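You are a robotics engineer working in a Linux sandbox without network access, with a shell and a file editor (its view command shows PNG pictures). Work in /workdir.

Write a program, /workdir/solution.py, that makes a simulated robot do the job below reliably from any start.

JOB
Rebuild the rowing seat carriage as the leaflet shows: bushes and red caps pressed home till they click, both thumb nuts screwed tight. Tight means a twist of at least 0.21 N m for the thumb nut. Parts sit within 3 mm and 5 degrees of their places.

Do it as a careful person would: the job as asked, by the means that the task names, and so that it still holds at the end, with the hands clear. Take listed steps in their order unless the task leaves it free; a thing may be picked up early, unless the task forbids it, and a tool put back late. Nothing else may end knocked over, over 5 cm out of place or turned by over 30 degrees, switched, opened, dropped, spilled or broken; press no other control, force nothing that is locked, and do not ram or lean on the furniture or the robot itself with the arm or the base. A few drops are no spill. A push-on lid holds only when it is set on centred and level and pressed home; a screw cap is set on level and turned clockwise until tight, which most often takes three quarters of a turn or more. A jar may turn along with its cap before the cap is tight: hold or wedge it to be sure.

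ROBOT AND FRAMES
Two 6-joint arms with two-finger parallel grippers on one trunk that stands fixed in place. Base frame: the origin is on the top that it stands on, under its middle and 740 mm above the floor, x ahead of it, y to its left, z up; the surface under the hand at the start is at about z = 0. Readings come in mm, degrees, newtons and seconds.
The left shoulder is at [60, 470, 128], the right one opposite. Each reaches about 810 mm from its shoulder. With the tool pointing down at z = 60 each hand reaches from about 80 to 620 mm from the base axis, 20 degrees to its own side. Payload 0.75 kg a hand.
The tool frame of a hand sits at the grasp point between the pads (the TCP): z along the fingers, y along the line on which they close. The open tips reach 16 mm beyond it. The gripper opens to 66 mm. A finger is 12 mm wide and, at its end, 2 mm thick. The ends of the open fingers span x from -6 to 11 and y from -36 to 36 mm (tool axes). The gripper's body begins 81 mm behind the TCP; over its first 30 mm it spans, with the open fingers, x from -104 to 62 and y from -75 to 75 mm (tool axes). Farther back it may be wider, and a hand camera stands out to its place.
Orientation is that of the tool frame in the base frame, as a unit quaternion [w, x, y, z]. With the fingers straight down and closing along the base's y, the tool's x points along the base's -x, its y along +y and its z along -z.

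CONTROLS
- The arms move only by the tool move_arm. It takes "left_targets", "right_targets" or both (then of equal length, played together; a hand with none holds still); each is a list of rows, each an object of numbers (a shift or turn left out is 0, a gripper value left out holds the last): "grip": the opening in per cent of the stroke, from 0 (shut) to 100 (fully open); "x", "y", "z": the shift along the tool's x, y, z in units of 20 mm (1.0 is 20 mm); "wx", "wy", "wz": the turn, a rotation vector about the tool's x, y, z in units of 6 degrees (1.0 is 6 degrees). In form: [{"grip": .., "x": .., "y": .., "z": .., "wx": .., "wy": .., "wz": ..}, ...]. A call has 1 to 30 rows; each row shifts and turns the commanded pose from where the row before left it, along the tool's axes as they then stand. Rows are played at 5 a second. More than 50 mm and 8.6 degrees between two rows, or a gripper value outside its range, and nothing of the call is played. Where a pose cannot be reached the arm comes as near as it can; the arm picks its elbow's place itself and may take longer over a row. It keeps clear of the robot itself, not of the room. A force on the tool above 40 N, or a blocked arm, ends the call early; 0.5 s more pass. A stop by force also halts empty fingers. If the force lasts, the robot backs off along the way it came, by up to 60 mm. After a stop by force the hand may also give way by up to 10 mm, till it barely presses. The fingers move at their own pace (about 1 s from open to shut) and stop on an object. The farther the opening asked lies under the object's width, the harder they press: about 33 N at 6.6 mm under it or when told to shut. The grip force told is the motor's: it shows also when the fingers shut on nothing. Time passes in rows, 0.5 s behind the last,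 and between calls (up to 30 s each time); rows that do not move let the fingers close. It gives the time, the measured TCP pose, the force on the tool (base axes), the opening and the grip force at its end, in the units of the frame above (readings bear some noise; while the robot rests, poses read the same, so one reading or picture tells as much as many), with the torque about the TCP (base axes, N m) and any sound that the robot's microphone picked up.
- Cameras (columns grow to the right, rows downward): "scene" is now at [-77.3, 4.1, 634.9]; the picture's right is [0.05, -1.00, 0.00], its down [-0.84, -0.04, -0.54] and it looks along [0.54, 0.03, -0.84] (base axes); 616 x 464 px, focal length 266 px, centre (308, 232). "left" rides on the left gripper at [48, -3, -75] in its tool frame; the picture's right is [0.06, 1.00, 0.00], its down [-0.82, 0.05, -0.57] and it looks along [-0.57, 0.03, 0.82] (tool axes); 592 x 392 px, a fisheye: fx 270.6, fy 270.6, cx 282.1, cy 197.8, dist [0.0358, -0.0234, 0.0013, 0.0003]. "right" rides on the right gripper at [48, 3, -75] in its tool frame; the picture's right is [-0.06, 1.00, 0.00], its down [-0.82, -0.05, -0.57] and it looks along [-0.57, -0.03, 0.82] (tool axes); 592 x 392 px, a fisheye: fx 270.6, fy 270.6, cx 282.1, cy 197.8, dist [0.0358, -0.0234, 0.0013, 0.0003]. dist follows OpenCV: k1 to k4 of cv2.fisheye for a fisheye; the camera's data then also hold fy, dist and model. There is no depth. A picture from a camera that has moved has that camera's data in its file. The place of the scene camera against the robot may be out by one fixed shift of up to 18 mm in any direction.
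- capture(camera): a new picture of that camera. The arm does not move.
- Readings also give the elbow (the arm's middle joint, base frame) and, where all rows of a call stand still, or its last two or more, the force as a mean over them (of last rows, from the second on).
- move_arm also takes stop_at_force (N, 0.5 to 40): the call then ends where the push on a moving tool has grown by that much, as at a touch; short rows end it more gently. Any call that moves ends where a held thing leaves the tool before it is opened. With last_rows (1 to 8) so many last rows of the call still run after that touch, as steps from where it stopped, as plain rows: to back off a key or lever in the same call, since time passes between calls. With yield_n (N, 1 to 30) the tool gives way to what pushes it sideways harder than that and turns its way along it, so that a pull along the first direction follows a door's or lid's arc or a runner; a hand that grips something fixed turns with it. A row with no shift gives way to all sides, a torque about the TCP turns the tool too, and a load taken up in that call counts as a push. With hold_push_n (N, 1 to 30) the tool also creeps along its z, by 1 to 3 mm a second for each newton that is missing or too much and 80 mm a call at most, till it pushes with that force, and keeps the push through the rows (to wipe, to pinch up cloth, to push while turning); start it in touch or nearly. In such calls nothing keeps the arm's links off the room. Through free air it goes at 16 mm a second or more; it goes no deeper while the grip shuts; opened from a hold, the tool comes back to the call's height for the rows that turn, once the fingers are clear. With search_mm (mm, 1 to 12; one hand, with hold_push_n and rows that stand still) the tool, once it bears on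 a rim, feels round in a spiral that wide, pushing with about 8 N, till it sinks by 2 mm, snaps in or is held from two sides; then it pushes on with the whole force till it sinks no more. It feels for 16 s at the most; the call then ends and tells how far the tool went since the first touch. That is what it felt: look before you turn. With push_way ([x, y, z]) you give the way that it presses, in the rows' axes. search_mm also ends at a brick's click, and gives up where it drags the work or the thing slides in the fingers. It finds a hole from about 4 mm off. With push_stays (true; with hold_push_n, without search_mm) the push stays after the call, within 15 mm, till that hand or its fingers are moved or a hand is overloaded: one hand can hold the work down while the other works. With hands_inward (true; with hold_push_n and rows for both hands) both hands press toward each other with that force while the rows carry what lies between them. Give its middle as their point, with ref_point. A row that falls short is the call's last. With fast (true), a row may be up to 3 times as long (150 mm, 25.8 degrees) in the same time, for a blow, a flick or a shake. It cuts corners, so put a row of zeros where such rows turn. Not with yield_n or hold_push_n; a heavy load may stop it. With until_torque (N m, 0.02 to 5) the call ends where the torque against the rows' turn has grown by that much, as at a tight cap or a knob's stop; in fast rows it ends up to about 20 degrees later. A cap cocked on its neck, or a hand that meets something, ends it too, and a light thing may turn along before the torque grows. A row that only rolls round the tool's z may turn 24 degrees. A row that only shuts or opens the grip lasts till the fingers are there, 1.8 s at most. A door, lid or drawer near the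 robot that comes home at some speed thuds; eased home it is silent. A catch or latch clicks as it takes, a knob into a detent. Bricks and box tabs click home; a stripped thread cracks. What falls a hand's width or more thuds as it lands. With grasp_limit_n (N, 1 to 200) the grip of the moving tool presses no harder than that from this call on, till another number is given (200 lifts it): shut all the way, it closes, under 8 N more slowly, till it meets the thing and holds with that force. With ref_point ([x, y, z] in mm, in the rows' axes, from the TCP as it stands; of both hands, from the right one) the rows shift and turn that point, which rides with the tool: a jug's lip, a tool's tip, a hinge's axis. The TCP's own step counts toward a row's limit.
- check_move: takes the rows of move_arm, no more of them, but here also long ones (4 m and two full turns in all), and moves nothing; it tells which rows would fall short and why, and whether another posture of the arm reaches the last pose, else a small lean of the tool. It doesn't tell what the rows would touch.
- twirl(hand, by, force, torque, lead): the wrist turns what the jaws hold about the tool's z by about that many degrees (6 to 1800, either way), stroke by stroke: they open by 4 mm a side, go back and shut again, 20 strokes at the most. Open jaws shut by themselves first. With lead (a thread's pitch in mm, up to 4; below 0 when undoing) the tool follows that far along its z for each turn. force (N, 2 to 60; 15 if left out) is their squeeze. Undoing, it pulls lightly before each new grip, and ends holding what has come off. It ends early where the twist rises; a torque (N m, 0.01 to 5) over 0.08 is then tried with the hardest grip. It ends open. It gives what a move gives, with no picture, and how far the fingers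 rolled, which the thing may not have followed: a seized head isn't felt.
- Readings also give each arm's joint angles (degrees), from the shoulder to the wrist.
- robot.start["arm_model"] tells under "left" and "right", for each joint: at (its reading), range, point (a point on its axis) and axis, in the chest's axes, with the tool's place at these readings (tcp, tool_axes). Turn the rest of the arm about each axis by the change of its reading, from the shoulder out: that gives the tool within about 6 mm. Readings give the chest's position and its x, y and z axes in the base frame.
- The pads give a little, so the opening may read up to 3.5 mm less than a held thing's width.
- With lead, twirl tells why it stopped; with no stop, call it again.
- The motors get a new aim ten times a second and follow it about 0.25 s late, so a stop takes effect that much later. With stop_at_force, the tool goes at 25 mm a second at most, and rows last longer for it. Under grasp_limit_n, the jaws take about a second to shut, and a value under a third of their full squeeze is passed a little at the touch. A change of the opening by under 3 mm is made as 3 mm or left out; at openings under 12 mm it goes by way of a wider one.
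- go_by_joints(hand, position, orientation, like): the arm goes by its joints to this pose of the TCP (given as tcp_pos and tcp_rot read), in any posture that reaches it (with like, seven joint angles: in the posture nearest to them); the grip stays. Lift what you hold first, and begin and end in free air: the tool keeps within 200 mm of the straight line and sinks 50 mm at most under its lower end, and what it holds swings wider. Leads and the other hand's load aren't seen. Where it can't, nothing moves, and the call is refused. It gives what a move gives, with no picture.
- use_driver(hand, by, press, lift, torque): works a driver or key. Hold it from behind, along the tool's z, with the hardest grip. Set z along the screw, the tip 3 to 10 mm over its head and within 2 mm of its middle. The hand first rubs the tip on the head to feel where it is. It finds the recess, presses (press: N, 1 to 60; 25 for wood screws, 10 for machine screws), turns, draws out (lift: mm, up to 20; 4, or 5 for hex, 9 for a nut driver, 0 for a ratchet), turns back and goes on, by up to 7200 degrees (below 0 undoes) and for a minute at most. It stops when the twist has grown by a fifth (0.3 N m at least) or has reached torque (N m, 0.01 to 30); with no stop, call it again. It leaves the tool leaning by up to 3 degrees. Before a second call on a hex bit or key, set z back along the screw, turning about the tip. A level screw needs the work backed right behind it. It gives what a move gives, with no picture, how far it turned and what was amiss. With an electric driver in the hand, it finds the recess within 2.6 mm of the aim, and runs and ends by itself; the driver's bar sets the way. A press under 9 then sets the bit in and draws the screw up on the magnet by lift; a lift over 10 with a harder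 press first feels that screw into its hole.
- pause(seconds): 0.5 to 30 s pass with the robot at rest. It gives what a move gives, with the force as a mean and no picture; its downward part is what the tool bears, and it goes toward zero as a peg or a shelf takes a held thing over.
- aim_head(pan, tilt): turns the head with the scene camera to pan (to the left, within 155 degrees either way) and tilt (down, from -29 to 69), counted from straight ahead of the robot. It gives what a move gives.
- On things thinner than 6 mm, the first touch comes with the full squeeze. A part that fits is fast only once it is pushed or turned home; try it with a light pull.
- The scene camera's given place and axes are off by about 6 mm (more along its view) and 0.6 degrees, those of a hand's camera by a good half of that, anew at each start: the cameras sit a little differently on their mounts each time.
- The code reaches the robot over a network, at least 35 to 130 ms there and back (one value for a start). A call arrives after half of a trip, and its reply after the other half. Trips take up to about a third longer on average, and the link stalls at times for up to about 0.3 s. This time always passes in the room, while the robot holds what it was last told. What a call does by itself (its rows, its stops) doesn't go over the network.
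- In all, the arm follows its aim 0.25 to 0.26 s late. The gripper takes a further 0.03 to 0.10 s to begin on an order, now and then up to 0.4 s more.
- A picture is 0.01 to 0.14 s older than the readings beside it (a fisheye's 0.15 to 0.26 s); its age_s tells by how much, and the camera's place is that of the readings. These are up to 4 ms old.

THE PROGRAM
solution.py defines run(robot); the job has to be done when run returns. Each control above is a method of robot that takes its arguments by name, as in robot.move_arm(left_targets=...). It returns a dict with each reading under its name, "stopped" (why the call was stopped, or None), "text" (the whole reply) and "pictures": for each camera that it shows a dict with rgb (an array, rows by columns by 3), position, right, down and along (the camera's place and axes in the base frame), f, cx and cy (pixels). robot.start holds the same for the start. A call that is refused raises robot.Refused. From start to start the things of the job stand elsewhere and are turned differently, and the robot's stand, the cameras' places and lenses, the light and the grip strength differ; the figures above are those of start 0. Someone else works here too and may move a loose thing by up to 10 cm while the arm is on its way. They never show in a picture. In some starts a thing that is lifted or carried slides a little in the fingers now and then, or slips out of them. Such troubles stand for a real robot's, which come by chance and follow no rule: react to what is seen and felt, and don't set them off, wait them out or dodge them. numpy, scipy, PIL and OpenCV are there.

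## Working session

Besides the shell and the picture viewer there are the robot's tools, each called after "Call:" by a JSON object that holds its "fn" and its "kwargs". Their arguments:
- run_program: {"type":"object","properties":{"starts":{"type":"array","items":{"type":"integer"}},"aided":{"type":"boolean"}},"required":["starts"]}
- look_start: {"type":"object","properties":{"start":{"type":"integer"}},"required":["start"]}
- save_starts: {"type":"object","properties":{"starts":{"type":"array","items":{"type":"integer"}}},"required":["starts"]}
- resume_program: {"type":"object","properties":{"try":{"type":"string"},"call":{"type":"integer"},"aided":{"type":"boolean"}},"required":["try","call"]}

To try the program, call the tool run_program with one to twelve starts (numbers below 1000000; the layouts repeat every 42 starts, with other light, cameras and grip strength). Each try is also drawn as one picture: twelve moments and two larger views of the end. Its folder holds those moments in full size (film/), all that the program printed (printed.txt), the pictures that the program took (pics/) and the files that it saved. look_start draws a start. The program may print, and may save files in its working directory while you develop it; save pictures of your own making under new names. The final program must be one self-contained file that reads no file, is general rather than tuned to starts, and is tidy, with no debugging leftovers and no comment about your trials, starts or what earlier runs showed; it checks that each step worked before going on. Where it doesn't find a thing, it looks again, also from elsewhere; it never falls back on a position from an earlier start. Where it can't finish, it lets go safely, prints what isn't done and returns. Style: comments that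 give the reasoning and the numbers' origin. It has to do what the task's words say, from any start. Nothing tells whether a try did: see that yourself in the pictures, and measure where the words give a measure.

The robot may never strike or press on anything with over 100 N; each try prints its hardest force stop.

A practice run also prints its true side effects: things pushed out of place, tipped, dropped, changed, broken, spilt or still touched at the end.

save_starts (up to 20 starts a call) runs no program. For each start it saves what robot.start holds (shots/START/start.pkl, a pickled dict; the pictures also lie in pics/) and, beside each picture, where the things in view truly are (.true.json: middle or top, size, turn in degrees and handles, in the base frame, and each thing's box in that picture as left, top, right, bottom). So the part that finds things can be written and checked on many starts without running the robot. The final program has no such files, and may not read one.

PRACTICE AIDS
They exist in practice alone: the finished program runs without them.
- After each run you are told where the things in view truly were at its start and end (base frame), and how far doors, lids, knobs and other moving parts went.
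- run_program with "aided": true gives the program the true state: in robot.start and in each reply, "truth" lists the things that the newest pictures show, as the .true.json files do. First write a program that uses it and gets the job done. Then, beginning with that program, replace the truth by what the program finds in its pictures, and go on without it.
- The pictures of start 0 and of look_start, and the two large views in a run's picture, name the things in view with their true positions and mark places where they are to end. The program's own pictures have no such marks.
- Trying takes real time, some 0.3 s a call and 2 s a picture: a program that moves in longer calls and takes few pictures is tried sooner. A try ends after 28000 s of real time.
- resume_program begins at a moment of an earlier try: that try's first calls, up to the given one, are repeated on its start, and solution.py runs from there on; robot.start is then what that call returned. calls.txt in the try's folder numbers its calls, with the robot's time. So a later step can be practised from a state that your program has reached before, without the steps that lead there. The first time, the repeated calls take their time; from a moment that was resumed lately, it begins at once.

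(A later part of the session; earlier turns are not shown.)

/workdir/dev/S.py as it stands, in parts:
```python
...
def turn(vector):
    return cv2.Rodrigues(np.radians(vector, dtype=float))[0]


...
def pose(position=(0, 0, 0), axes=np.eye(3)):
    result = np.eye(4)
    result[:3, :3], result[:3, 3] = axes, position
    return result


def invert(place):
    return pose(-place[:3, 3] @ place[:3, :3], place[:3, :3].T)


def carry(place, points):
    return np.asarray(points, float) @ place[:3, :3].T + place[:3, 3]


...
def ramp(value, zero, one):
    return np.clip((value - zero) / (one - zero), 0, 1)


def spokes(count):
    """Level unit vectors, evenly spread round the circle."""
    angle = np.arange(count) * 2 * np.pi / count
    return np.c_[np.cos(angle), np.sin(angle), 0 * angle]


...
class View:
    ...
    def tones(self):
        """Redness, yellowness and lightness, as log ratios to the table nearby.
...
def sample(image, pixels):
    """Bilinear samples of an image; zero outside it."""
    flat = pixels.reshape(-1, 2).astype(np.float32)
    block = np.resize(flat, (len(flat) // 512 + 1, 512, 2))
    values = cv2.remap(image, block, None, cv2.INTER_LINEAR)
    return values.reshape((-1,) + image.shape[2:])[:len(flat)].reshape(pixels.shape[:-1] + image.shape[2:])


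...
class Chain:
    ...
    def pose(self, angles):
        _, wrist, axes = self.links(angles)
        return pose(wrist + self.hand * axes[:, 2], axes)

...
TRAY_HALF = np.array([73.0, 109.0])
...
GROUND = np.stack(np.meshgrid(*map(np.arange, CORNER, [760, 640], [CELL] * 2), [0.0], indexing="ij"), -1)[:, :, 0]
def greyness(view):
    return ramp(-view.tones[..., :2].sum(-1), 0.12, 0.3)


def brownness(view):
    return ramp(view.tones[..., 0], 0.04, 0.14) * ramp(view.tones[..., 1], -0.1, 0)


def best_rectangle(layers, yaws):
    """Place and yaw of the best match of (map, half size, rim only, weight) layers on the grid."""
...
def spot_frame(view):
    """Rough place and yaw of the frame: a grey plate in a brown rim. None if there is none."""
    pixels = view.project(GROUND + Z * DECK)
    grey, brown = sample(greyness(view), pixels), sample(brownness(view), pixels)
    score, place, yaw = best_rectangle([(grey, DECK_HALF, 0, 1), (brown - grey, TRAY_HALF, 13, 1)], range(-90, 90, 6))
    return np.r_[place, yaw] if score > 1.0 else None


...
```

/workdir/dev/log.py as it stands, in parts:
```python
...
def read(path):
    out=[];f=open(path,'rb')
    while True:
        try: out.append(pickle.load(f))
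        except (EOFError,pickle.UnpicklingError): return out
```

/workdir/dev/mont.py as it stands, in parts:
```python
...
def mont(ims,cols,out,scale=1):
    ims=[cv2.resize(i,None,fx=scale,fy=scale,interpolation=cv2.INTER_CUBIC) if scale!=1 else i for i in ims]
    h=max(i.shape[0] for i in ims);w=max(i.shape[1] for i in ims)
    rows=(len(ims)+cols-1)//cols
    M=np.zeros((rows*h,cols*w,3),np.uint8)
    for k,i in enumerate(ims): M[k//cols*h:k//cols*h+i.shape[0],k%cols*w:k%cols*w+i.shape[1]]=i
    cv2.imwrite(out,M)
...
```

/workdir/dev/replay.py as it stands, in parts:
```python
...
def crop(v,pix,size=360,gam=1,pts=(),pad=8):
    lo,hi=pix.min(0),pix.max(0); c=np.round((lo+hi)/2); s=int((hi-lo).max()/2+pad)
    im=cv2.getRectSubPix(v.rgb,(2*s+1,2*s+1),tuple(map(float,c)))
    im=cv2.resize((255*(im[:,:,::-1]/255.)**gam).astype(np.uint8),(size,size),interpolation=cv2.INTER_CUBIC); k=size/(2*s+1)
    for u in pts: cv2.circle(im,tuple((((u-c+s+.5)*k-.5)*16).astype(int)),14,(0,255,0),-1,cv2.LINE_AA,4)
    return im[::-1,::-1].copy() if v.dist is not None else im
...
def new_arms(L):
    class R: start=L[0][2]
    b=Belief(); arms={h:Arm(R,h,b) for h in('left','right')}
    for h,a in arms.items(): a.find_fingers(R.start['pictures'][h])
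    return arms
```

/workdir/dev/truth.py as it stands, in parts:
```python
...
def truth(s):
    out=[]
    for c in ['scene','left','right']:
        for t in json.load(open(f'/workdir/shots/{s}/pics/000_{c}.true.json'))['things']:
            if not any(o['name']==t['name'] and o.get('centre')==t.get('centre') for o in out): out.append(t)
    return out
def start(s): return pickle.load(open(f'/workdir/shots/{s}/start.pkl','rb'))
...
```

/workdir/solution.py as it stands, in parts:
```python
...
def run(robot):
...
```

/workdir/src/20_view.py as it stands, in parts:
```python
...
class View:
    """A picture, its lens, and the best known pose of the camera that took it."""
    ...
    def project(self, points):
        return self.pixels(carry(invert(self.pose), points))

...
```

```bash
cd /workdir && for f in build.py dev/ed.py dev/log.py dev/replay.py dev/x1.py dev/x2.py dev/truth.py dev/mont.py dev/t16.py; do echo "## $f"; cat $f; done; ls runs; ls runs/011_start0 runs/011_start0/pics
```

```text
## build.py
import glob,sys
body=''.join(open(f).read() for f in sorted(glob.glob('/workdir/src/*.py')))
open('/workdir/dev/S.py','w').write(body)
if len(sys.argv)>1:
    extra='' if sys.argv[1]=='final' else '\n\n'+open(sys.argv[1]).read()
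    open('/workdir/solution.py','w').write(body+extra)
## dev/ed.py
def sub(f,a,b):
    f='/workdir/src/'+f if '/' not in f else f
    s=open(f).read(); assert s.count(a)==1,(f,a,s.count(a)); open(f,'w').write(s.replace(a,b))
def between(f,a,b,new):
    f='/workdir/src/'+f if '/' not in f else f
    s=open(f).read(); i=s.index(a); j=s.index(b,i) if b else len(s); open(f,'w').write(s[:i]+new+s[j:])
## dev/log.py
import pickle,time
class Log:
    """Records every call and reply of a practice run."""
    def __init__(s,robot):
        s.r=robot; s.start=robot.start; s.Refused=robot.Refused; s.f=open('log.pkl','wb'); pickle.dump(('start',{},robot.start),s.f)
    def __getattr__(s,n):
        f=getattr(s.r,n)
        def g(**k):
            r=f(**k); pickle.dump((n,k,r),s.f); s.f.flush(); return r
        return g
def read(path):
    out=[];f=open(path,'rb')
    while True:
        try: out.append(pickle.load(f))
        except (EOFError,pickle.UnpicklingError): return out
## dev/replay.py
import sys; sys.path.insert(0,'/workdir/dev')
from S import *; from log import read
np.set_printoptions(precision=2,suppress=True,linewidth=200)
def jac(ch,q):
    return np.array([step_to(ch.pose(q+d),ch.pose(q)) for d in .01*np.eye(6)]).T/.01
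def torques(ch,q,r,h):
    J=jac(ch,q); return (J[:3].T@np.array(r[h+'_force'])/1000+np.radians(J[3:]).T@np.array(r[h+'_torque']))*57.296
def commands(L,h):
    """yield (index, name, args, reply, list of commanded poses)"""
    cmd=None
    for i,(n,k,r) in enumerate(L):
        path=[]
        if n=='go_by_joints' and k['hand']==h:
            w,x,y,z=k['orientation']; cmd=pose(k['position'],Rotation.from_quat([x,y,z,w]).as_matrix()); path=[cmd]
        elif n=='move_arm' and h+'_targets' in k and cmd is not None:
            for row in k[h+'_targets']:
                cmd=cmd@pose([20*row.get(a,0) for a in 'xyz'],turn([6*row.get(a,0) for a in('wx','wy','wz')])); path.append(cmd)
        if path: yield i,n,k,r,path
def crop(v,pix,size=360,gam=1,pts=(),pad=8):
    lo,hi=pix.min(0),pix.max(0); c=np.round((lo+hi)/2); s=int((hi-lo).max()/2+pad)
    im=cv2.getRectSubPix(v.rgb,(2*s+1,2*s+1),tuple(map(float,c)))
    im=cv2.resize((255*(im[:,:,::-1]/255.)**gam).astype(np.uint8),(size,size),interpolation=cv2.INTER_CUBIC); k=size/(2*s+1)
    for u in pts: cv2.circle(im,tuple((((u-c+s+.5)*k-.5)*16).astype(int)),14,(0,255,0),-1,cv2.LINE_AA,4)
    return im[::-1,::-1].copy() if v.dist is not None else im
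def hand_view(L,i,arms):
    """view of capture i with the given arms' beliefs"""
    h=L[i][1]['camera']; a=arms[h]; r=[x[2] for x in L[:i] if h+'_tcp_pos' in x[2]][-1]; a.note(r)
    class R:
        def capture(s,camera): return L[i][2]
    a.robot=R(); return a.picture()
def new_arms(L):
    class R: start=L[0][2]
    b=Belief(); arms={h:Arm(R,h,b) for h in('left','right')}
    for h,a in arms.items(): a.find_fingers(R.start['pictures'][h])
    return arms
## dev/x1.py
import sys; sys.path.insert(0,'/workdir/dev')
from log import Log
np.set_printoptions(precision=2,suppress=True,linewidth=200)
def leaning(yaw,tilt): return turn(Z*yaw)@turn(Y*(180-tilt))
def run(robot):
    robot=Log(robot); b=Belief(); arms={h:Arm(robot,h,b) for h in('left','right')}
    for h,a in arms.items():
        a.find_fingers(robot.start['pictures'][h])
    for h,a in arms.items():
        a.jump(a.chain.angles(pose(a.chain.shoulder*[1,1,0]+[170,0,330],leaning(0,0))))
    robot.aim_head(pan=0,tilt=60)
    v=View(robot.capture(camera='scene')['pictures']['scene'])
    b.mean[b.at['frame']]=spot_frame(v); c=np.r_[b.mean[:2],DECK]
    def look(a,tag):
        w=a.picture(); f=lambda x: invert(a.camera(x))@b.frame(x)
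        before=invert(b.frame())@a.tool(); st=search_edges(w,DECK_EDGES,f,b.mean,b.cov,greyness(w))
        fit=fit_edges(w,lambda _:DECK_EDGES,f,b.mean,b.cov,(4,2.5,1.5),to_wood,st)
        if fit.share>.5: b.mean,b.cov=fit.state,fit.cov
        print(a.hand,tag,round(fit.share,2),fit.count,step_to(invert(b.frame())@a.tool(),before))
    for h,views in(('right',[(0,0,150),(-50,0,140),(50,10,140),(0,25,150)]),('left',[(0,30,170),(35,35,170),(-35,35,170)])):
        a=arms[h]; home=a.angles; az=heading(c-a.chain.shoulder)
        for yaw,tilt,d in views:
            for more in range(0,40,5):
                R=leaning(az+yaw,tilt+more); g=pose(c-R@[5,0,d+2*more],R); q=a.solve(g)
                if a.chain.slack(q)>3: break
            a.swing([q]); print('   err',step_to(a.tool(),g),a.reading['stopped'],a.reading['time_s']); look(a,(yaw,tilt+more))
        if h=='right':
            for pin in AXLES[:1]+THIN_PINS[1:]:
                g=pose(carry(b.frame(),[pin.x,pin.y,pin.top+35]),leaning(az,0)); a.swing([a.solve(shifted(g,20*Z)),a.solve(g)])
                print('   err',step_to(a.tool(),g),a.reading['stopped']); look(a,'pin')
                a.slide(g); print('   err2',step_to(a.tool(),g))
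        a.swing([home])
    print(b.mean[:3],[t['centre'] for t in robot.start['truth'] if t['name']=='carriage frame'])
    for h in arms: print(h,[b.mean[b.at[h,n]] for n in('joints','base','sag','play')],arms[h].lag.T)
## dev/x2.py
import sys,pickle; sys.path.insert(0,'/workdir/dev')
from log import Log
np.set_printoptions(precision=2,suppress=True,linewidth=220)
def leaning(yaw,tilt): return turn(Z*yaw)@turn(Y*(180-tilt))
def run(robot):
    robot=Log(robot); b=Belief(); arms={h:Arm(robot,h,b) for h in('left','right')}
    A=list(arms.values())
    for a,s in zip(A,(1,-1)):
        a.jump(a.chain.angles(pose([300,s*150 if s<0 else 200,170],leaning(-s*50,0))))
    def both(qs,still=0):
        kw={}
        for a,path in zip(A,qs):
            kw[a.hand+'_targets']=sum([a.rows_to(a.chain.pose(q)) for q in path],[])+[{}]*still
        n=max(map(len,kw.values()))
        for v in kw.values(): v+=[{}]*(n-len(v))
        r=robot.move_arm(**kw)
        for a in A: a.note(r)
    c=[a.chain.angles(a.command) for a in A]; q0=[x.copy() for x in c]
    def show(tag): print(tag,*[f"c {x-z} q {a.angles-z}" for a,x,z in zip(A,c,q0)])
    d=np.array([1,-1,-1,1,1,1.])
    for n,stepsz in((12,.2),(14,-.2),(4,.6),(4,-.6)):
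        for i in range(n):
            c=[x+d*stepsz for x in c]; both([[x] for x in c]); show(stepsz)
    for sg,n in((1,2),(-1,2),(1,6),(-1,6)):
        both([[x+sg*d*6*(k+1)/n for k in range(n)] for x in c]); c=[x+sg*d*6 for x in c]; show(f'big{n}')
        for k in range(2): both([[x] for x in c]); show('   wait')
    a=arms['right']; P=np.array([t['centre'][:2] for t in robot.start['truth']])
    spots=[np.array([x,y]) for x in(150,170) for y in range(-240,20,20)]; p=max(spots,key=lambda s:length(P-s).min())
    g=pose([*p,TIP+25],leaning(heading(p-a.chain.shoulder[:2]),0)); a.swing([a.solve(shifted(g,120*Z)),a.solve(g)],opening=17)
    def tell(tag): print(tag,'cmd',None if a.command is None else step_to(a.command,g),'at',step_to(a.tool(),g),a.reading['right_force'],a.reading['right_torque'],a.reading['stopped'],a.reading['time_s'])
    tell('start')
    for dz in(-10,-10,-5,-5,-5,-5,-10,-10,-10,-10,10,20,20,40):
        if a.command is None: break
        a.play(a.rows_to(shifted(a.command,dz*Z))+[{},{}]); tell(dz)
    a.jump(a.solve(g)); a.slide(shifted(g,-22*Z)); tell('near'); keep=a.command
    for n in(10,30):
        a.play([{}]*15,hold_push_n=n); tell(f'push{n}'); print(a.reading['text'][:300])
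        a.note(robot.pause(seconds=1)); tell('pause')
    a.play([{'z':-1}]*3+[{}]); tell('up')
## dev/truth.py
import json,pickle,numpy as np
def truth(s):
    out=[]
    for c in ['scene','left','right']:
        for t in json.load(open(f'/workdir/shots/{s}/pics/000_{c}.true.json'))['things']:
            if not any(o['name']==t['name'] and o.get('centre')==t.get('centre') for o in out): out.append(t)
    return out
def start(s): return pickle.load(open(f'/workdir/shots/{s}/start.pkl','rb'))
if __name__=='__main__':
    import collections
    for s in range(44):
        T=truth(s); d=start(s)
        f=[t for t in T if t['name']=='carriage frame']; p=[t for t in T if t['name']=='side plate']
        print(s,len(T),'F',[(t['centre'],t['yaw'],t['size']) for t in f],'P',[(t['centre'],t['yaw'],t['tilt'],t['foot_top_z']) for t in p], d['left_tcp_pos'],d['right_tcp_pos'])
    print(collections.Counter((t['name'],tuple(t['size']),t['tilt'],tuple(t['foot_top_z'])) for s in range(44) for t in truth(s) if t['name']!='side plate'))
## dev/mont.py
import cv2,sys,numpy as np
def mont(ims,cols,out,scale=1):
    ims=[cv2.resize(i,None,fx=scale,fy=scale,interpolation=cv2.INTER_CUBIC) if scale!=1 else i for i in ims]
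    h=max(i.shape[0] for i in ims);w=max(i.shape[1] for i in ims)
    rows=(len(ims)+cols-1)//cols
    M=np.zeros((rows*h,cols*w,3),np.uint8)
    for k,i in enumerate(ims): M[k//cols*h:k//cols*h+i.shape[0],k%cols*w:k%cols*w+i.shape[1]]=i
    cv2.imwrite(out,M)
if __name__=='__main__':
    out,cols,scale=sys.argv[1],int(sys.argv[2]),float(sys.argv[3])
    ims=[]
    for f in sys.argv[4:]:
        i=cv2.imread(f); cv2.putText(i,f.split('/')[-1][:-4],(3,14),0,.45,(0,255,255),1); ims.append(i)
    mont(ims,cols,out,scale)
## dev/t16.py
from replay import *
from mont import mont
from truth import truth
import time
ims=[]
for run,s in(('008',0),('008',2),('008',3),('008',6),('011',1)):
    L=read(f'runs/{run}_start{s}/log.pkl'); v=View([r for n,k,r in L if n=='capture' and k['camera']=='scene'][0]['pictures']['scene'])
    b=Belief(); b.mean[b.at['frame']]=spot_frame(v); room=Room(b); t=time.time(); room.notice(v); t1=time.time(); room.carve(v,3); print(s,t1-t,time.time()-t1)
    T=truth(s); o=[]
    for p in room.loose:
        n=min(T,key=lambda t:length(np.array(t['centre'])-p.middle)); d=length(np.array(n['centre'])-p.middle)
        o.append(f"{p.kind.name.split()[-1] if p.kind is not SEAT_ROLLER else 'seat'} {p.score:.2f} "+(f"{d:.0f}" if n['name']==p.kind.name and d<30 else f"FALSE{p.middle[:2]}"))
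    print(', '.join(o))
    im=cv2.applyColorMap(np.clip(room.heights*2,0,255).astype(np.uint8)[::-1,::-1],cv2.COLORMAP_TURBO); ims.append(im)
mont(ims,3,'tmp/a.png',2)
002_start1
005_start0
006_start0
007_start0
008_start0
008_start2
008_start3
008_start6
009_start0
010_start0
010_start2
010_start3
010_start6
011_start0
011_start1
012_start0
runs/011_start0:
calls.txt
film
film.png
log.pkl
pics
printed.txt
solution.py

runs/011_start0/pics:
000_left.json
000_left.png
000_right.json
000_right.png
000_scene.json
000_scene.png
005_scene.json
005_scene.png
007_right.json
007_right.png
010_right.json
010_right.png
012_right.json
012_right.png
015_right.json
015_right.png
017_right.json
017_right.png
021_right.json
021_right.png
026_left.json
026_left.png
029_left.json
029_left.png
031_left.json
031_left.png
```

View /workdir/start0/pics/000_scene.png

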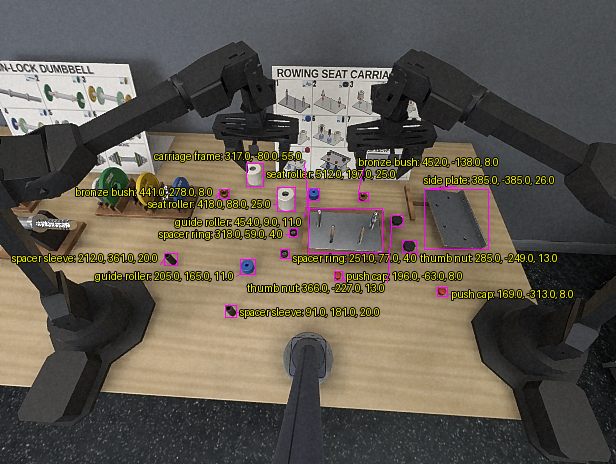

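```bash
cd /workdir && python3 dev/truth.py | cut -c1-170 | head -44; cat > dev/t19.py <<'E'
from replay import *
from mont import mont
from truth import truth,start
ims=[]
for s in range(0,24):
    d=start(s); v=View(d['pictures']['scene']); p=[t for t in truth(s) if t['name']=='side plate']
    if not p: continue
    c=np.array(p[0]['centre']); pix=v.project(c+150*spokes(8)); im=crop(v,pix,300,0.8,pad=0); cv2.putText(im,f"{s} {p[0]['yaw']:.0f} {p[0]['tilt']:.0f}",(3,14),0,.5,(0,0,255),1); ims.append(im)
mont(ims,6,'tmp/a.png')
E
cd /workdir && python3 dev/t19.py
```

```text
0 16 F [([317.0, -80.0, 55.0], -90.0, [190.0, 118.0, 98.0])] P [([385.0, -385.0, 26.0], -174.0, 13, [0.0, 53.0])] [334.2, 113.9, 232.9] [326.1, -131.8, 233.0]
1 16 F [] P [([416.0, -518.0, 22.0], 111.0, 6, [0.0, 44.0])] [349.9, 45.6, 231.8] [395.1, -471.3, 225.9]
2 16 F [([267.0, -80.0, 55.0], -90.0, [190.0, 118.0, 98.0])] P [([403.0, -436.0, 20.0], 19.0, 6, [0.0, 40.0])] [280.7, 67.9, 274.3] [276.0, -221.9, 328.8]
3 16 F [([317.0, -80.0, 55.0], -90.0, [190.0, 118.0, 98.0])] P [([430.0, -360.0, 25.0], 103.0, 0, [14.0, 36.0])] [322.5, 144.8, 266.1] [320.6, -146.2, 233.9]
4 16 F [([317.0, -80.0, 55.0], -90.0, [190.0, 118.0, 98.0])] P [([363.0, -373.0, 23.0], 85.0, 10, [0.0, 45.0])] [325.0, 138.1, 234.1] [269.6, -101.4, 284.1]
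5 16 F [] P [([365.0, -420.0, 22.0], -67.0, 6, [0.0, 44.0])] [391.1, 320.0, 234.2] [281.9, -58.3, 280.3]
6 16 F [([317.0, -80.0, 55.0], -90.0, [190.0, 118.0, 98.0])] P [([243.0, -410.0, 11.0], -38.0, 0, [0.0, 22.0])] [329.1, 128.1, 233.5] [322.9, -141.0, 233.7]
7 16 F [([317.0, -80.0, 55.0], -90.0, [190.0, 118.0, 98.0])] P [([289.0, -448.0, 19.0], -57.0, 7, [0.0, 37.0])] [330.6, 123.9, 233.7] [339.0, -95.1, 233.2]
8 16 F [([317.0, -80.0, 55.0], -90.0, [190.0, 118.0, 98.0])] P [([491.0, -429.0, 20.0], 23.0, 9, [0.0, 40.0])] [325.5, 136.6, 233.8] [327.3, -131.3, 257.8]
9 16 F [([317.0, -80.0, 55.0], -90.0, [190.0, 118.0, 98.0])] P [([299.0, -437.0, 19.0], -3.0, 5, [0.0, 38.0])] [271.7, 99.0, 278.6] [319.9, -147.3, 234.6]
10 16 F [([317.0, -130.0, 55.0], -90.0, [190.0, 118.0, 98.0])] P [([400.0, -451.0, 24.0], 105.0, 7, [0.0, 47.0])] [335.7, 108.9, 233.1] [313.5, -162.2, 234.0]
11 16 F [([267.0, -80.0, 55.0], -90.0, [190.0, 118.0, 98.0])] P [([326.0, -433.0, 20.0], -173.0, 7, [0.0, 39.0])] [358.7, 215.1, 233.9] [347.1, -55.0, 232.2]
12 16 F [([317.0, -80.0, 55.0], -90.0, [190.0, 118.0, 98.0])] P [([516.0, -389.0, 25.0], -173.0, 14, [0.0, 50.0])] [324.3, 140.7, 233.7] [307.0, -174.7, 234.3]
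13 16 F [([317.0, -80.0, 55.0], -90.0, [190.0, 118.0, 98.0])] P [([377.0, -300.0, 24.0], -16.0, 7, [0.0, 48.0])] [335.8, 109.5, 266.6] [306.7, -175.6, 270.2]
14 16 F [([317.0, -80.0, 55.0], -90.0, [190.0, 118.0, 98.0])] P [([402.0, -334.0, 25.0], -32.0, 0, [14.0, 36.0])] [327.5, 133.8, 279.0] [355.6, -217.6, 233.8]
15 16 F [([317.0, -130.0, 55.0], -90.0, [190.0, 118.0, 98.0])] P [([448.0, -487.0, 20.0], 30.0, 6, [0.0, 41.0])] [345.5, 70.9, 232.0] [338.0, -293.8, 274.8]
16 16 F [([267.0, -130.0, 55.0], -90.0, [190.0, 118.0, 98.0])] P [([356.0, -416.0, 24.0], 8.0, 6, [5.0, 42.0])] [287.9, 10.1, 231.8] [287.3, -207.6, 302.8]
17 16 F [([317.0, -80.0, 55.0], -90.0, [190.0, 118.0, 98.0])] P [([433.0, -353.0, 25.0], 95.0, 0, [14.0, 36.0])] [318.0, 153.2, 234.0] [345.6, -61.7, 231.7]
18 16 F [([317.0, -80.0, 55.0], -90.0, [190.0, 118.0, 98.0])] P [([442.0, -330.0, 25.0], -88.0, 0, [14.0, 36.0])] [317.2, 157.6, 281.9] [316.8, -154.9, 233.7]
19 16 F [([317.0, -80.0, 55.0], -90.0, [190.0, 118.0, 98.0])] P [([396.0, -281.0, 26.0], 20.0, 4, [9.0, 43.0])] [306.4, 176.4, 234.0] [334.5, -109.0, 233.1]
20 16 F [([317.0, -80.0, 55.0], -90.0, [190.0, 118.0, 98.0])] P [([426.0, -370.0, 24.0], 4.0, 7, [5.0, 43.0])] [280.0, 69.9, 279.8] [308.5, -172.1, 234.5]
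21 16 F [([317.0, -80.0, 55.0], -90.0, [190.0, 118.0, 98.0])] P [([495.0, -409.0, 22.0], 164.0, 8, [0.0, 45.0])] [309.2, 171.2, 233.9] [337.0, -99.6, 233.2]
22 16 F [([317.0, -80.0, 55.0], -90.0, [190.0, 118.0, 98.0])] P [([451.0, -411.0, 21.0], 178.0, 10, [0.0, 43.0])] [287.6, 14.7, 232.0] [277.2, -220.9, 325.8]
23 16 F [([217.0, -80.0, 55.0], -90.0, [190.0, 118.0, 98.0])] P [([332.0, -416.0, 22.0], -39.0, 6, [0.0, 44.0])] [340.0, 94.6, 233.3] [310.3, -167.6, 234.3]
24 16 F [([317.0, -80.0, 55.0], -90.0, [190.0, 118.0, 98.0])] P [([329.0, -381.0, 19.0], -111.0, 8, [0.0, 38.0])] [284.5, 51.5, 278.5] [353.3, -222.4, 234.6]
25 16 F [([267.0, -80.0, 55.0], -90.0, [190.0, 118.0, 98.0])] P [([435.0, -380.0, 25.0], -170.0, 0, [14.0, 36.0])] [301.3, 187.0, 276.1] [340.8, -84.7, 233.0]
26 16 F [([317.0, -80.0, 55.0], -90.0, [190.0, 118.0, 98.0])] P [([468.0, -370.0, 24.0], 5.0, 7, [5.0, 44.0])] [334.5, 114.7, 260.8] [319.4, -149.6, 234.0]
27 16 F [([317.0, -80.0, 55.0], -90.0, [190.0, 118.0, 98.0])] P [([444.0, -386.0, 25.0], 97.0, 0, [14.0, 36.0])] [347.5, 61.1, 232.3] [330.9, -256.2, 285.2]
28 16 F [([317.0, -80.0, 55.0], -90.0, [190.0, 118.0, 98.0])] P [([442.0, -330.0, 25.0], -88.0, 0, [14.0, 36.0])] [346.2, 68.0, 232.3] [296.1, -193.4, 269.9]
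29 16 F [] P [([434.0, -414.0, 22.0], 142.0, 6, [0.0, 45.0])] [300.2, 470.1, 322.5] [275.6, -222.1, 328.2]
30 16 F [([317.0, -80.0, 55.0], -90.0, [190.0, 118.0, 98.0])] P [([464.0, -417.0, 21.0], -10.0, 8, [0.0, 42.0])] [341.3, 88.9, 232.9] [357.2, -216.2, 234.3]
31 16 F [([317.0, -80.0, 55.0], -90.0, [190.0, 118.0, 98.0])] P [([365.0, -417.0, 22.0], -145.0, 6, [0.0, 44.0])] [323.8, 141.4, 259.3] [324.1, -139.1, 233.7]
32 16 F [([317.0, -80.0, 55.0], -90.0, [190.0, 118.0, 98.0])] P [([426.0, -319.0, 25.0], 85.0, 0, [14.0, 36.0])] [320.0, 150.0, 233.6] [344.2, -73.5, 232.6]
33 16 F [([217.0, -80.0, 55.0], -90.0, [190.0, 118.0, 98.0])] P [([382.0, -403.0, 23.0], 25.0, 8, [0.0, 47.0])] [293.7, 197.0, 287.5] [275.7, -81.8, 280.1]
34 16 F [([217.0, -80.0, 55.0], -90.0, [190.0, 118.0, 98.0])] P [([300.0, -429.0, 21.0], 72.0, 5, [0.0, 43.0])] [337.4, 102.9, 233.4] [313.5, -162.2, 234.6]
35 16 F [([317.0, -80.0, 55.0], -90.0, [190.0, 118.0, 98.0])] P [([382.0, -288.0, 25.0], -17.0, 0, [14.0, 36.0])] [346.0, 69.0, 232.6] [304.2, -179.3, 235.0]
36 16 F [([267.0, -130.0, 55.0], -90.0, [190.0, 118.0, 98.0])] P [([333.0, -406.0, 25.0], -114.0, 0, [14.0, 36.0])] [346.2, 65.6, 232.5] [304.0, -179.8, 262.0]
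37 16 F [([317.0, -80.0, 55.0], -90.0, [190.0, 118.0, 98.0])] P [([393.0, -396.0, 24.0], -157.0, 8, [0.0, 48.0])] [337.6, 102.6, 233.2] [321.5, -144.0, 233.9]
38 16 F [([267.0, -80.0, 55.0], -90.0, [190.0, 118.0, 98.0])] P [([430.0, -411.0, 22.0], -93.0, 7, [0.0, 45.0])] [317.8, 154.6, 234.0] [329.4, -124.2, 264.8]
39 16 F [([317.0, -80.0, 55.0], -90.0, [190.0, 118.0, 98.0])] P [([415.0, -446.0, 19.0], -12.0, 8, [0.0, 37.0])] [315.3, 160.9, 256.6] [328.7, -125.9, 233.6]
40 16 F [([317.0, -80.0, 55.0], -90.0, [190.0, 118.0, 98.0])] P [([359.0, -426.0, 20.0], 178.0, 8, [0.0, 39.0])] [335.4, 110.9, 270.3] [312.2, -162.8, 234.4]
41 16 F [([317.0, -80.0, 55.0], -90.0, [190.0, 118.0, 98.0])] P [([448.0, -446.0, 20.0], -47.0, 5, [-1.0, 41.0])] [310.3, 169.5, 276.0] [278.3, -72.2, 258.0]
42 16 F [([317.0, -80.0, 55.0], -90.0, [190.0, 118.0, 98.0])] P [([385.0, -385.0, 26.0], -174.0, 13, [0.0, 53.0])] [314.7, 161.5, 234.2] [333.7, -110.5, 232.7]
43 16 F [] P [([416.0, -518.0, 22.0], 111.0, 6, [0.0, 44.0])] [349.5, 48.1, 232.1] [394.6, -471.2, 226.2]
```

View /workdir/tmp/a.png

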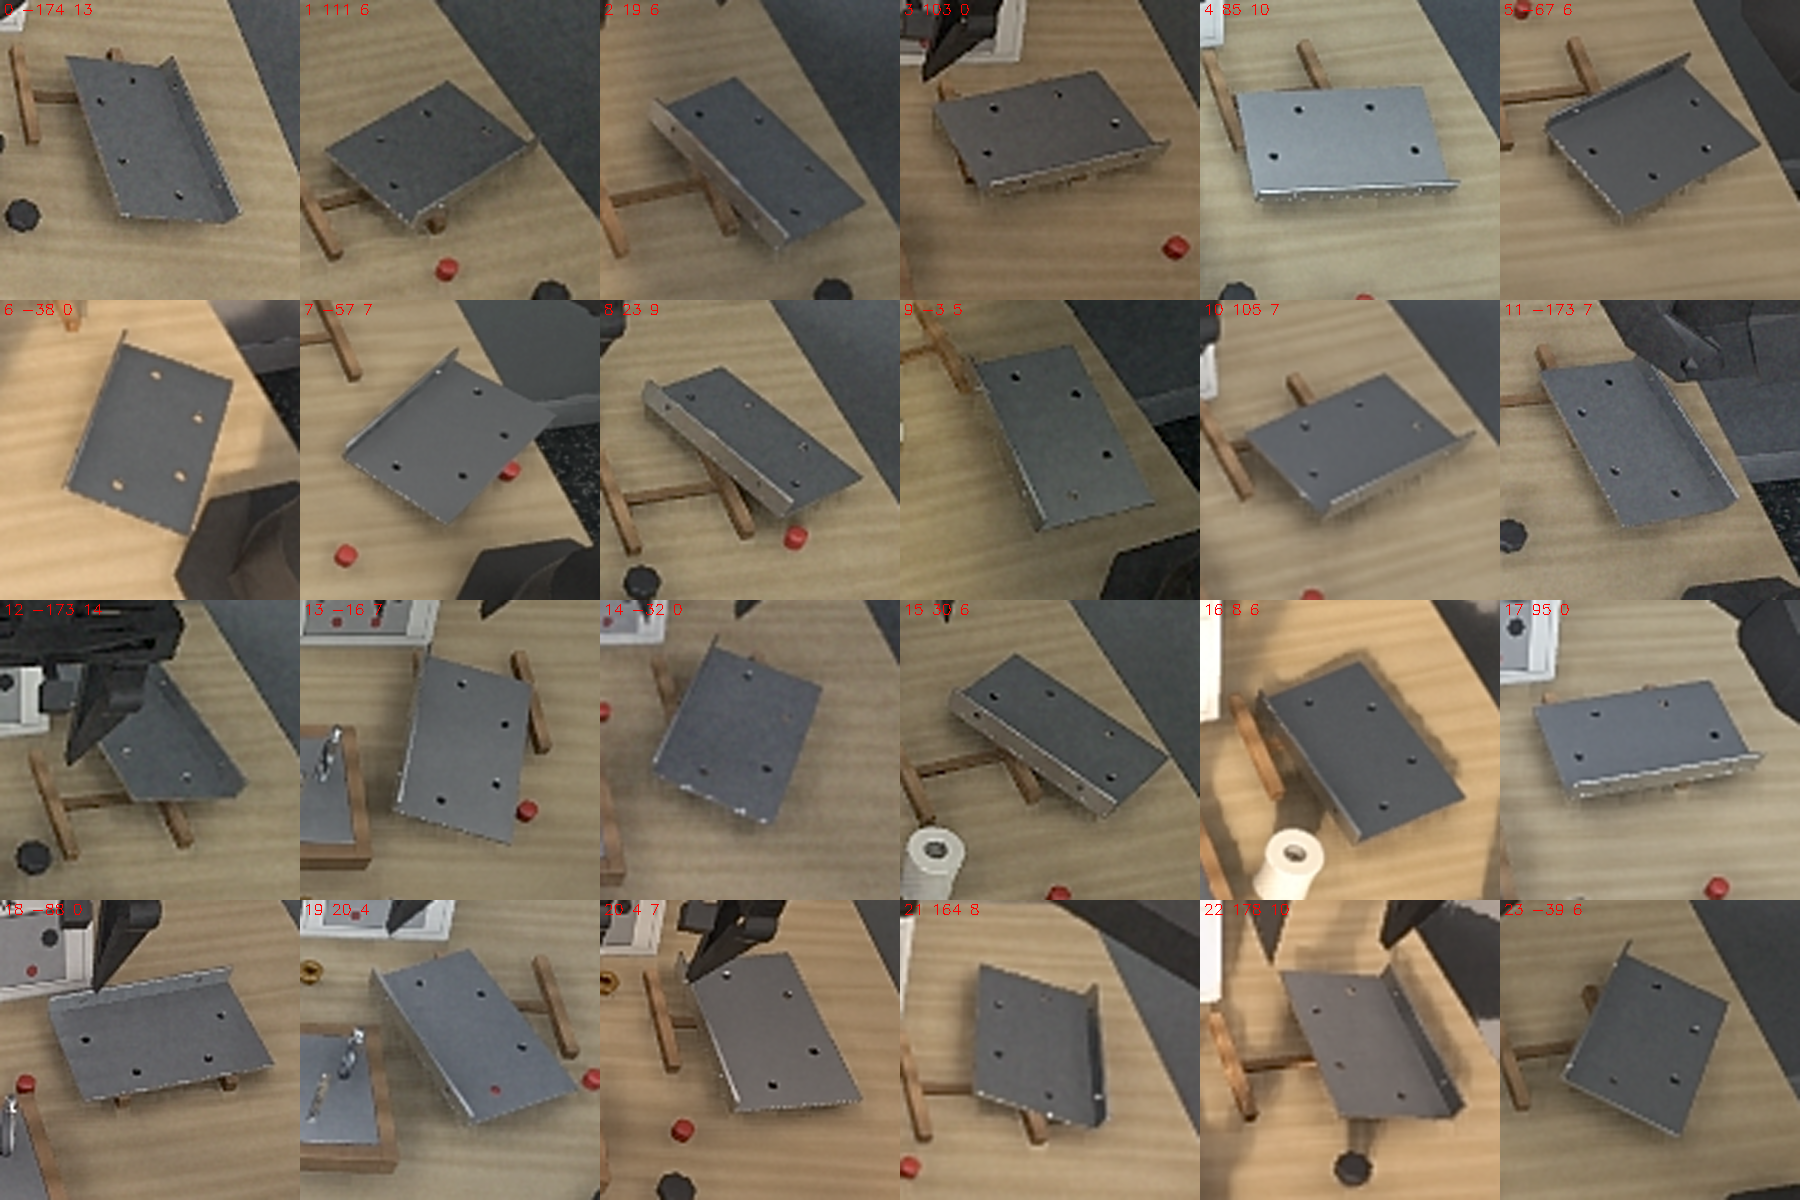

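```bash
cd /workdir && tail -24 runs/012_start0/printed.txt | cut -c1-330; python3 - <<'E'
import sys; sys.path.insert(0,'dev')
from replay import *
L=read('runs/012_start0/log.pkl'); a=new_arms(L)['right']; print(a.chain.low,a.chain.high,a.chain.upper,a.chain.fore,a.chain.hand)
for n,k,r in L:
    if r.get('stopped'): print(r['text'][:600]); break
print(L[-1][2].keys())
E
```

```text
time_s: 58.8
left_tcp_pos: [297.1, 200.5, 171.9]
left_tcp_rot: [0.003, 0.423, 0.906, -0.006]
left_force: [0.1, 0.8, 0.2]
left_mean force: [-0.44, 0.31, -0.15]
left_torque: [-0.02, -0.03, -0.01]
left_width: 65.9
left_grip_force: 0.0
left_joint angles: [48.4, 0.5, 0.0, 100.2, 0.6, 78.8, -1.9]
left_elb
pause cmd [  1.35  -0.58 -21.79   0.17  -0.11  -0.65] at [ -0.4   -0.9  -24.7   -0.23   0.12  -0.22] [-0.2, 0.2, 6.2] [0.01, 0.02, 0.02] None 60.4
push30 cmd None at [ -0.5   -0.9  -24.6   -0.07   0.09  -0.22] [0.3, -0.8, 2.9] [-0.01, 0.07, 0.06] stopped in row 4 (right hand): the force on the tool passed its limit at 50 N (the readings are from after the stop); the commanded pose is now the measured one 61.7
time_s: 61.7
left_tcp_pos: [297.1, 200.5, 172.0]
left_tcp_rot: [0.003, 0.423, 0.906, -0.006]
left_force: [-1.1, 0.5, 0.2]
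left_mean force: [-0.49, 0.3, 0.11]
left_torque: [-0.01, -0.07, 0.02]
left_width: 65.9
left_grip_force: 0.1
left_joint angles: [48.4, 0.5, 0.0, 100.2, 0.6, 78.8, -1.9]
left_elbow
pause cmd None at [ -0.5   -0.9  -24.6   -0.07   0.09  -0.22] [0.1, 1.1, 0.7] [-0.03, 0.02, 0.04] None 63.3
up cmd None at [-2.   -5.5  30.3  -1.1   0.33 -0.22] [0.8, -0.5, -1.8] [0.03, 0.01, -0.02] None 64.7
[-174.99  -92.79   14.   -175.04   12.   -174.96] [175.01  81.21 166.8  174.96 125.96 175.04] 305.9204144871669 300.0245656608805 199.75970564655927
time_s: 52.9
left_tcp_pos: [297.0, 200.6, 171.8]
left_tcp_rot: [0.003, 0.423, 0.906, -0.006]
left_force: [-0.8, 0.3, -0.2]
left_torque: [-0.01, -0.03, 0.0]
left_width: 65.9
left_grip_force: 0.1
left_joint angles: [48.4, 0.5, 0.0, 100.2, 0.5, 78.7, -1.9]
left_elbow: [100.9, 423.1, 427.1]
right_tcp_pos: [149.0, -179.9, 16.6]
right_tcp_rot: [0.001, -0.596, 0.803, 0.002]
right_force: [-0.3, -0.2, 2.0]
right_torque: [0.02, 0.01, 0.05]
right_width: 16.6
right_grip_force: 0.1
right_joint angles: [72.9, 4.8, 0.0, 128.5, 0.1, 46.6, -0.4]
right_elbow: [84.9, -389.0, 422.0]
right joints allow a turn abou
dict_keys(['stopped', 'text', 'time_s', 'left_tcp_pos', 'left_tcp_rot', 'left_force', 'left_torque', 'left_width', 'left_grip_force', 'left_joint angles', 'left_elbow', 'right_tcp_pos', 'right_tcp_rot', 'right_force', 'right_torque', 'right_width', 'right_grip_force', 'right_joint angles', 'right_elbow', "right joints allow a turn about the tool's z of", 'chest position', 'chest axes', 'head pan, tilt', 'stops so far', 'truth', 'pictures'])
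```

```bash
cd /workdir && cat > build.py <<'E'
import glob,sys
body=''.join(open(f).read() for f in sorted(glob.glob('/workdir/src/*.py')))
clean=''.join(l for l in body.splitlines(True) if '#DEV' not in l)
open('/workdir/dev/S.py','w').write(body+'\ndef say(*a,**k): print(*a)\n')
if len(sys.argv)>1:
    open('/workdir/solution.py','w').write(clean if sys.argv[1]=='final' else body+'\n\n'+open('/workdir/dev/devhead.py').read()+open(sys.argv[1]).read())
E
cat > dev/devhead.py <<'E'
import sys,pickle,traceback; sys.path.insert(0,'/workdir/dev')
from log import Log
np.set_printoptions(precision=1,suppress=True,linewidth=220)
_notes=open('notes.txt','w'); _log=[None]
def say(*a):
    L=_log[0]
    print(f"[{L.n} p{L.pics} t{L.t:.0f}]",*[f"{x:.2f}" if isinstance(x,(float,np.floating)) else x for x in a],file=_notes,flush=True)
def logged(robot):
    _log[0]=Log(robot); return _log[0]
E
cat > dev/log.py <<'E'
import pickle,time
class Log:
    """Records every call and reply of a practice run."""
    def __init__(s,robot):
        s.r=robot; s.start=robot.start; s.Refused=robot.Refused; s.f=open('log.pkl','wb'); pickle.dump(('start',{},robot.start),s.f)
        s.n=0; s.t=0; s.pics=0; s.truth=None
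    def __getattr__(s,n):
        f=getattr(s.r,n)
        def g(**k):
            try: r=f(**k)
            except s.Refused as e:
                s.n+=1; pickle.dump((n,k,{'refused':str(e)}),s.f); raise
            s.n+=1; s.t=r.get('time_s',s.t); s.pics+=n=='capture'; s.truth=r.get('truth')
            pickle.dump((n,k,r),s.f); s.f.flush(); return r
        return g
def read(path):
    out=[];f=open(path,'rb')
    while True:
        try: out.append(pickle.load(f))
        except (EOFError,pickle.UnpicklingError): return out
E
cat > dev/t20.py <<'E'
from replay import *
from mont import mont
from truth import truth,start
HALF=np.array([59.,95])
def spot_plate(view,frame):
    pixels=view.project(GROUND+12*Z)
    grey=greyness(view)*ramp(view.tones[...,2],-1.3,-0.9)
    grey=sample(grey*view.usable,pixels)*(abs(carry(invert(frame),GROUND)[...,:2])>TRAY_HALF+10).any(-1)
    table=sample(np.maximum(view.table,brownness(view))*view.usable,pixels)
    return best_rectangle([(grey-table,HALF,0,1),(table-grey,HALF+18,16,1)],range(-90,90,6))
ims=[]
for s in range(44):
    d=start(s); v=View(d['pictures']['scene']); p=[t for t in truth(s) if t['name']=='side plate'][0]
    x,y,yaw=spot_frame(v); sc,pl,yw=spot_plate(v,pose([x,y,0],turn(Z*yaw)))
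    print(s,f"{sc:.2f}",pl-p['centre'][:2],(yw-p['yaw']-90+90)%180-90,end=' | ')
E
python3 build.py; python3 dev/t20.py; df -h /workdir | tail -1; du -sh runs
```

```text
0 1.82 [ 11. -11.] -6.0 | 1 1.64 [ 0. 22.] -3.0 | 2 1.51 [-15.  -4.] -7.0 | 3 1.79 [22.  0.] -1.0 | 4 1.63 [5. 5.] -1.0 | 5 1.55 [11. -4.] 1.0 | 6 1.70 [ 5. -6.] -4.0 | 7 1.55 [ 3. -4.] -3.0 | 8 1.44 [ 129. 1009.] -23.0 | 9 1.64 [  5. -23.] -3.0 | 10 1.73 [ 12. -21.] -3.0 | 11 1.72 [10.  5.] -1.0 | 12 1.37 [112. 973.] -7.0 | 13 1.59 [  3. -20.] -2.0 | 14 1.79 [18.  2.] 2.0 | 15 1.38 [ 16. -21.] -6.0 | 16 1.86 [  0. -16.] 4.0 | 17 1.80 [23.  1.] -5.0 | 18 1.43 [ 10. -14.] -2.0 | 19 1.79 [ 20. -31.] -2.0 | 20 1.70 [ 22. -26.] 2.0 | 21 1.77 [-3.  9.] 4.0 | 22 1.78 [  1. -29.] 2.0 | 23 1.81 [ 4. -4.] 3.0 | 24 1.27 [  3. -11.] -3.0 | 25 1.49 [  5. -16.] -4.0 | 26 1.62 [ 16. -22.] 1.0 | 27 1.77 [ 24. -14.] -1.0 | 28 1.40 [ 2. -2.] -2.0 | 29 1.75 [2. 6.] 2.0 | 30 1.61 [-4. -7.] -2.0 | 31 1.52 [ 11. -15.] -5.0 | 32 1.78 [ 22. -17.] 5.0 | 33 1.49 [ 2. -5.] -7.0 | 34 1.49 [ 4. -3.] -6.0 | 35 1.87 [6. 0.] -1.0 | 36 1.36 [  7. -18.] 0.0 | 37 1.57 [ 15. -20.] -5.0 | 38 1.44 [126. 987.] -87.0 | 39 1.57 [ 9. 18.] 0.0 | 40 1.86 [  5. -10.] 2.0 | 41 1.51 [8. 2.] -1.0 | 42 1.76 [ 23. -27.] -6.0 | 43 1.75 [28.  2.] -3.0 | /dev/vda        252G  2.8G   79G   4% /
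221M	runs
```

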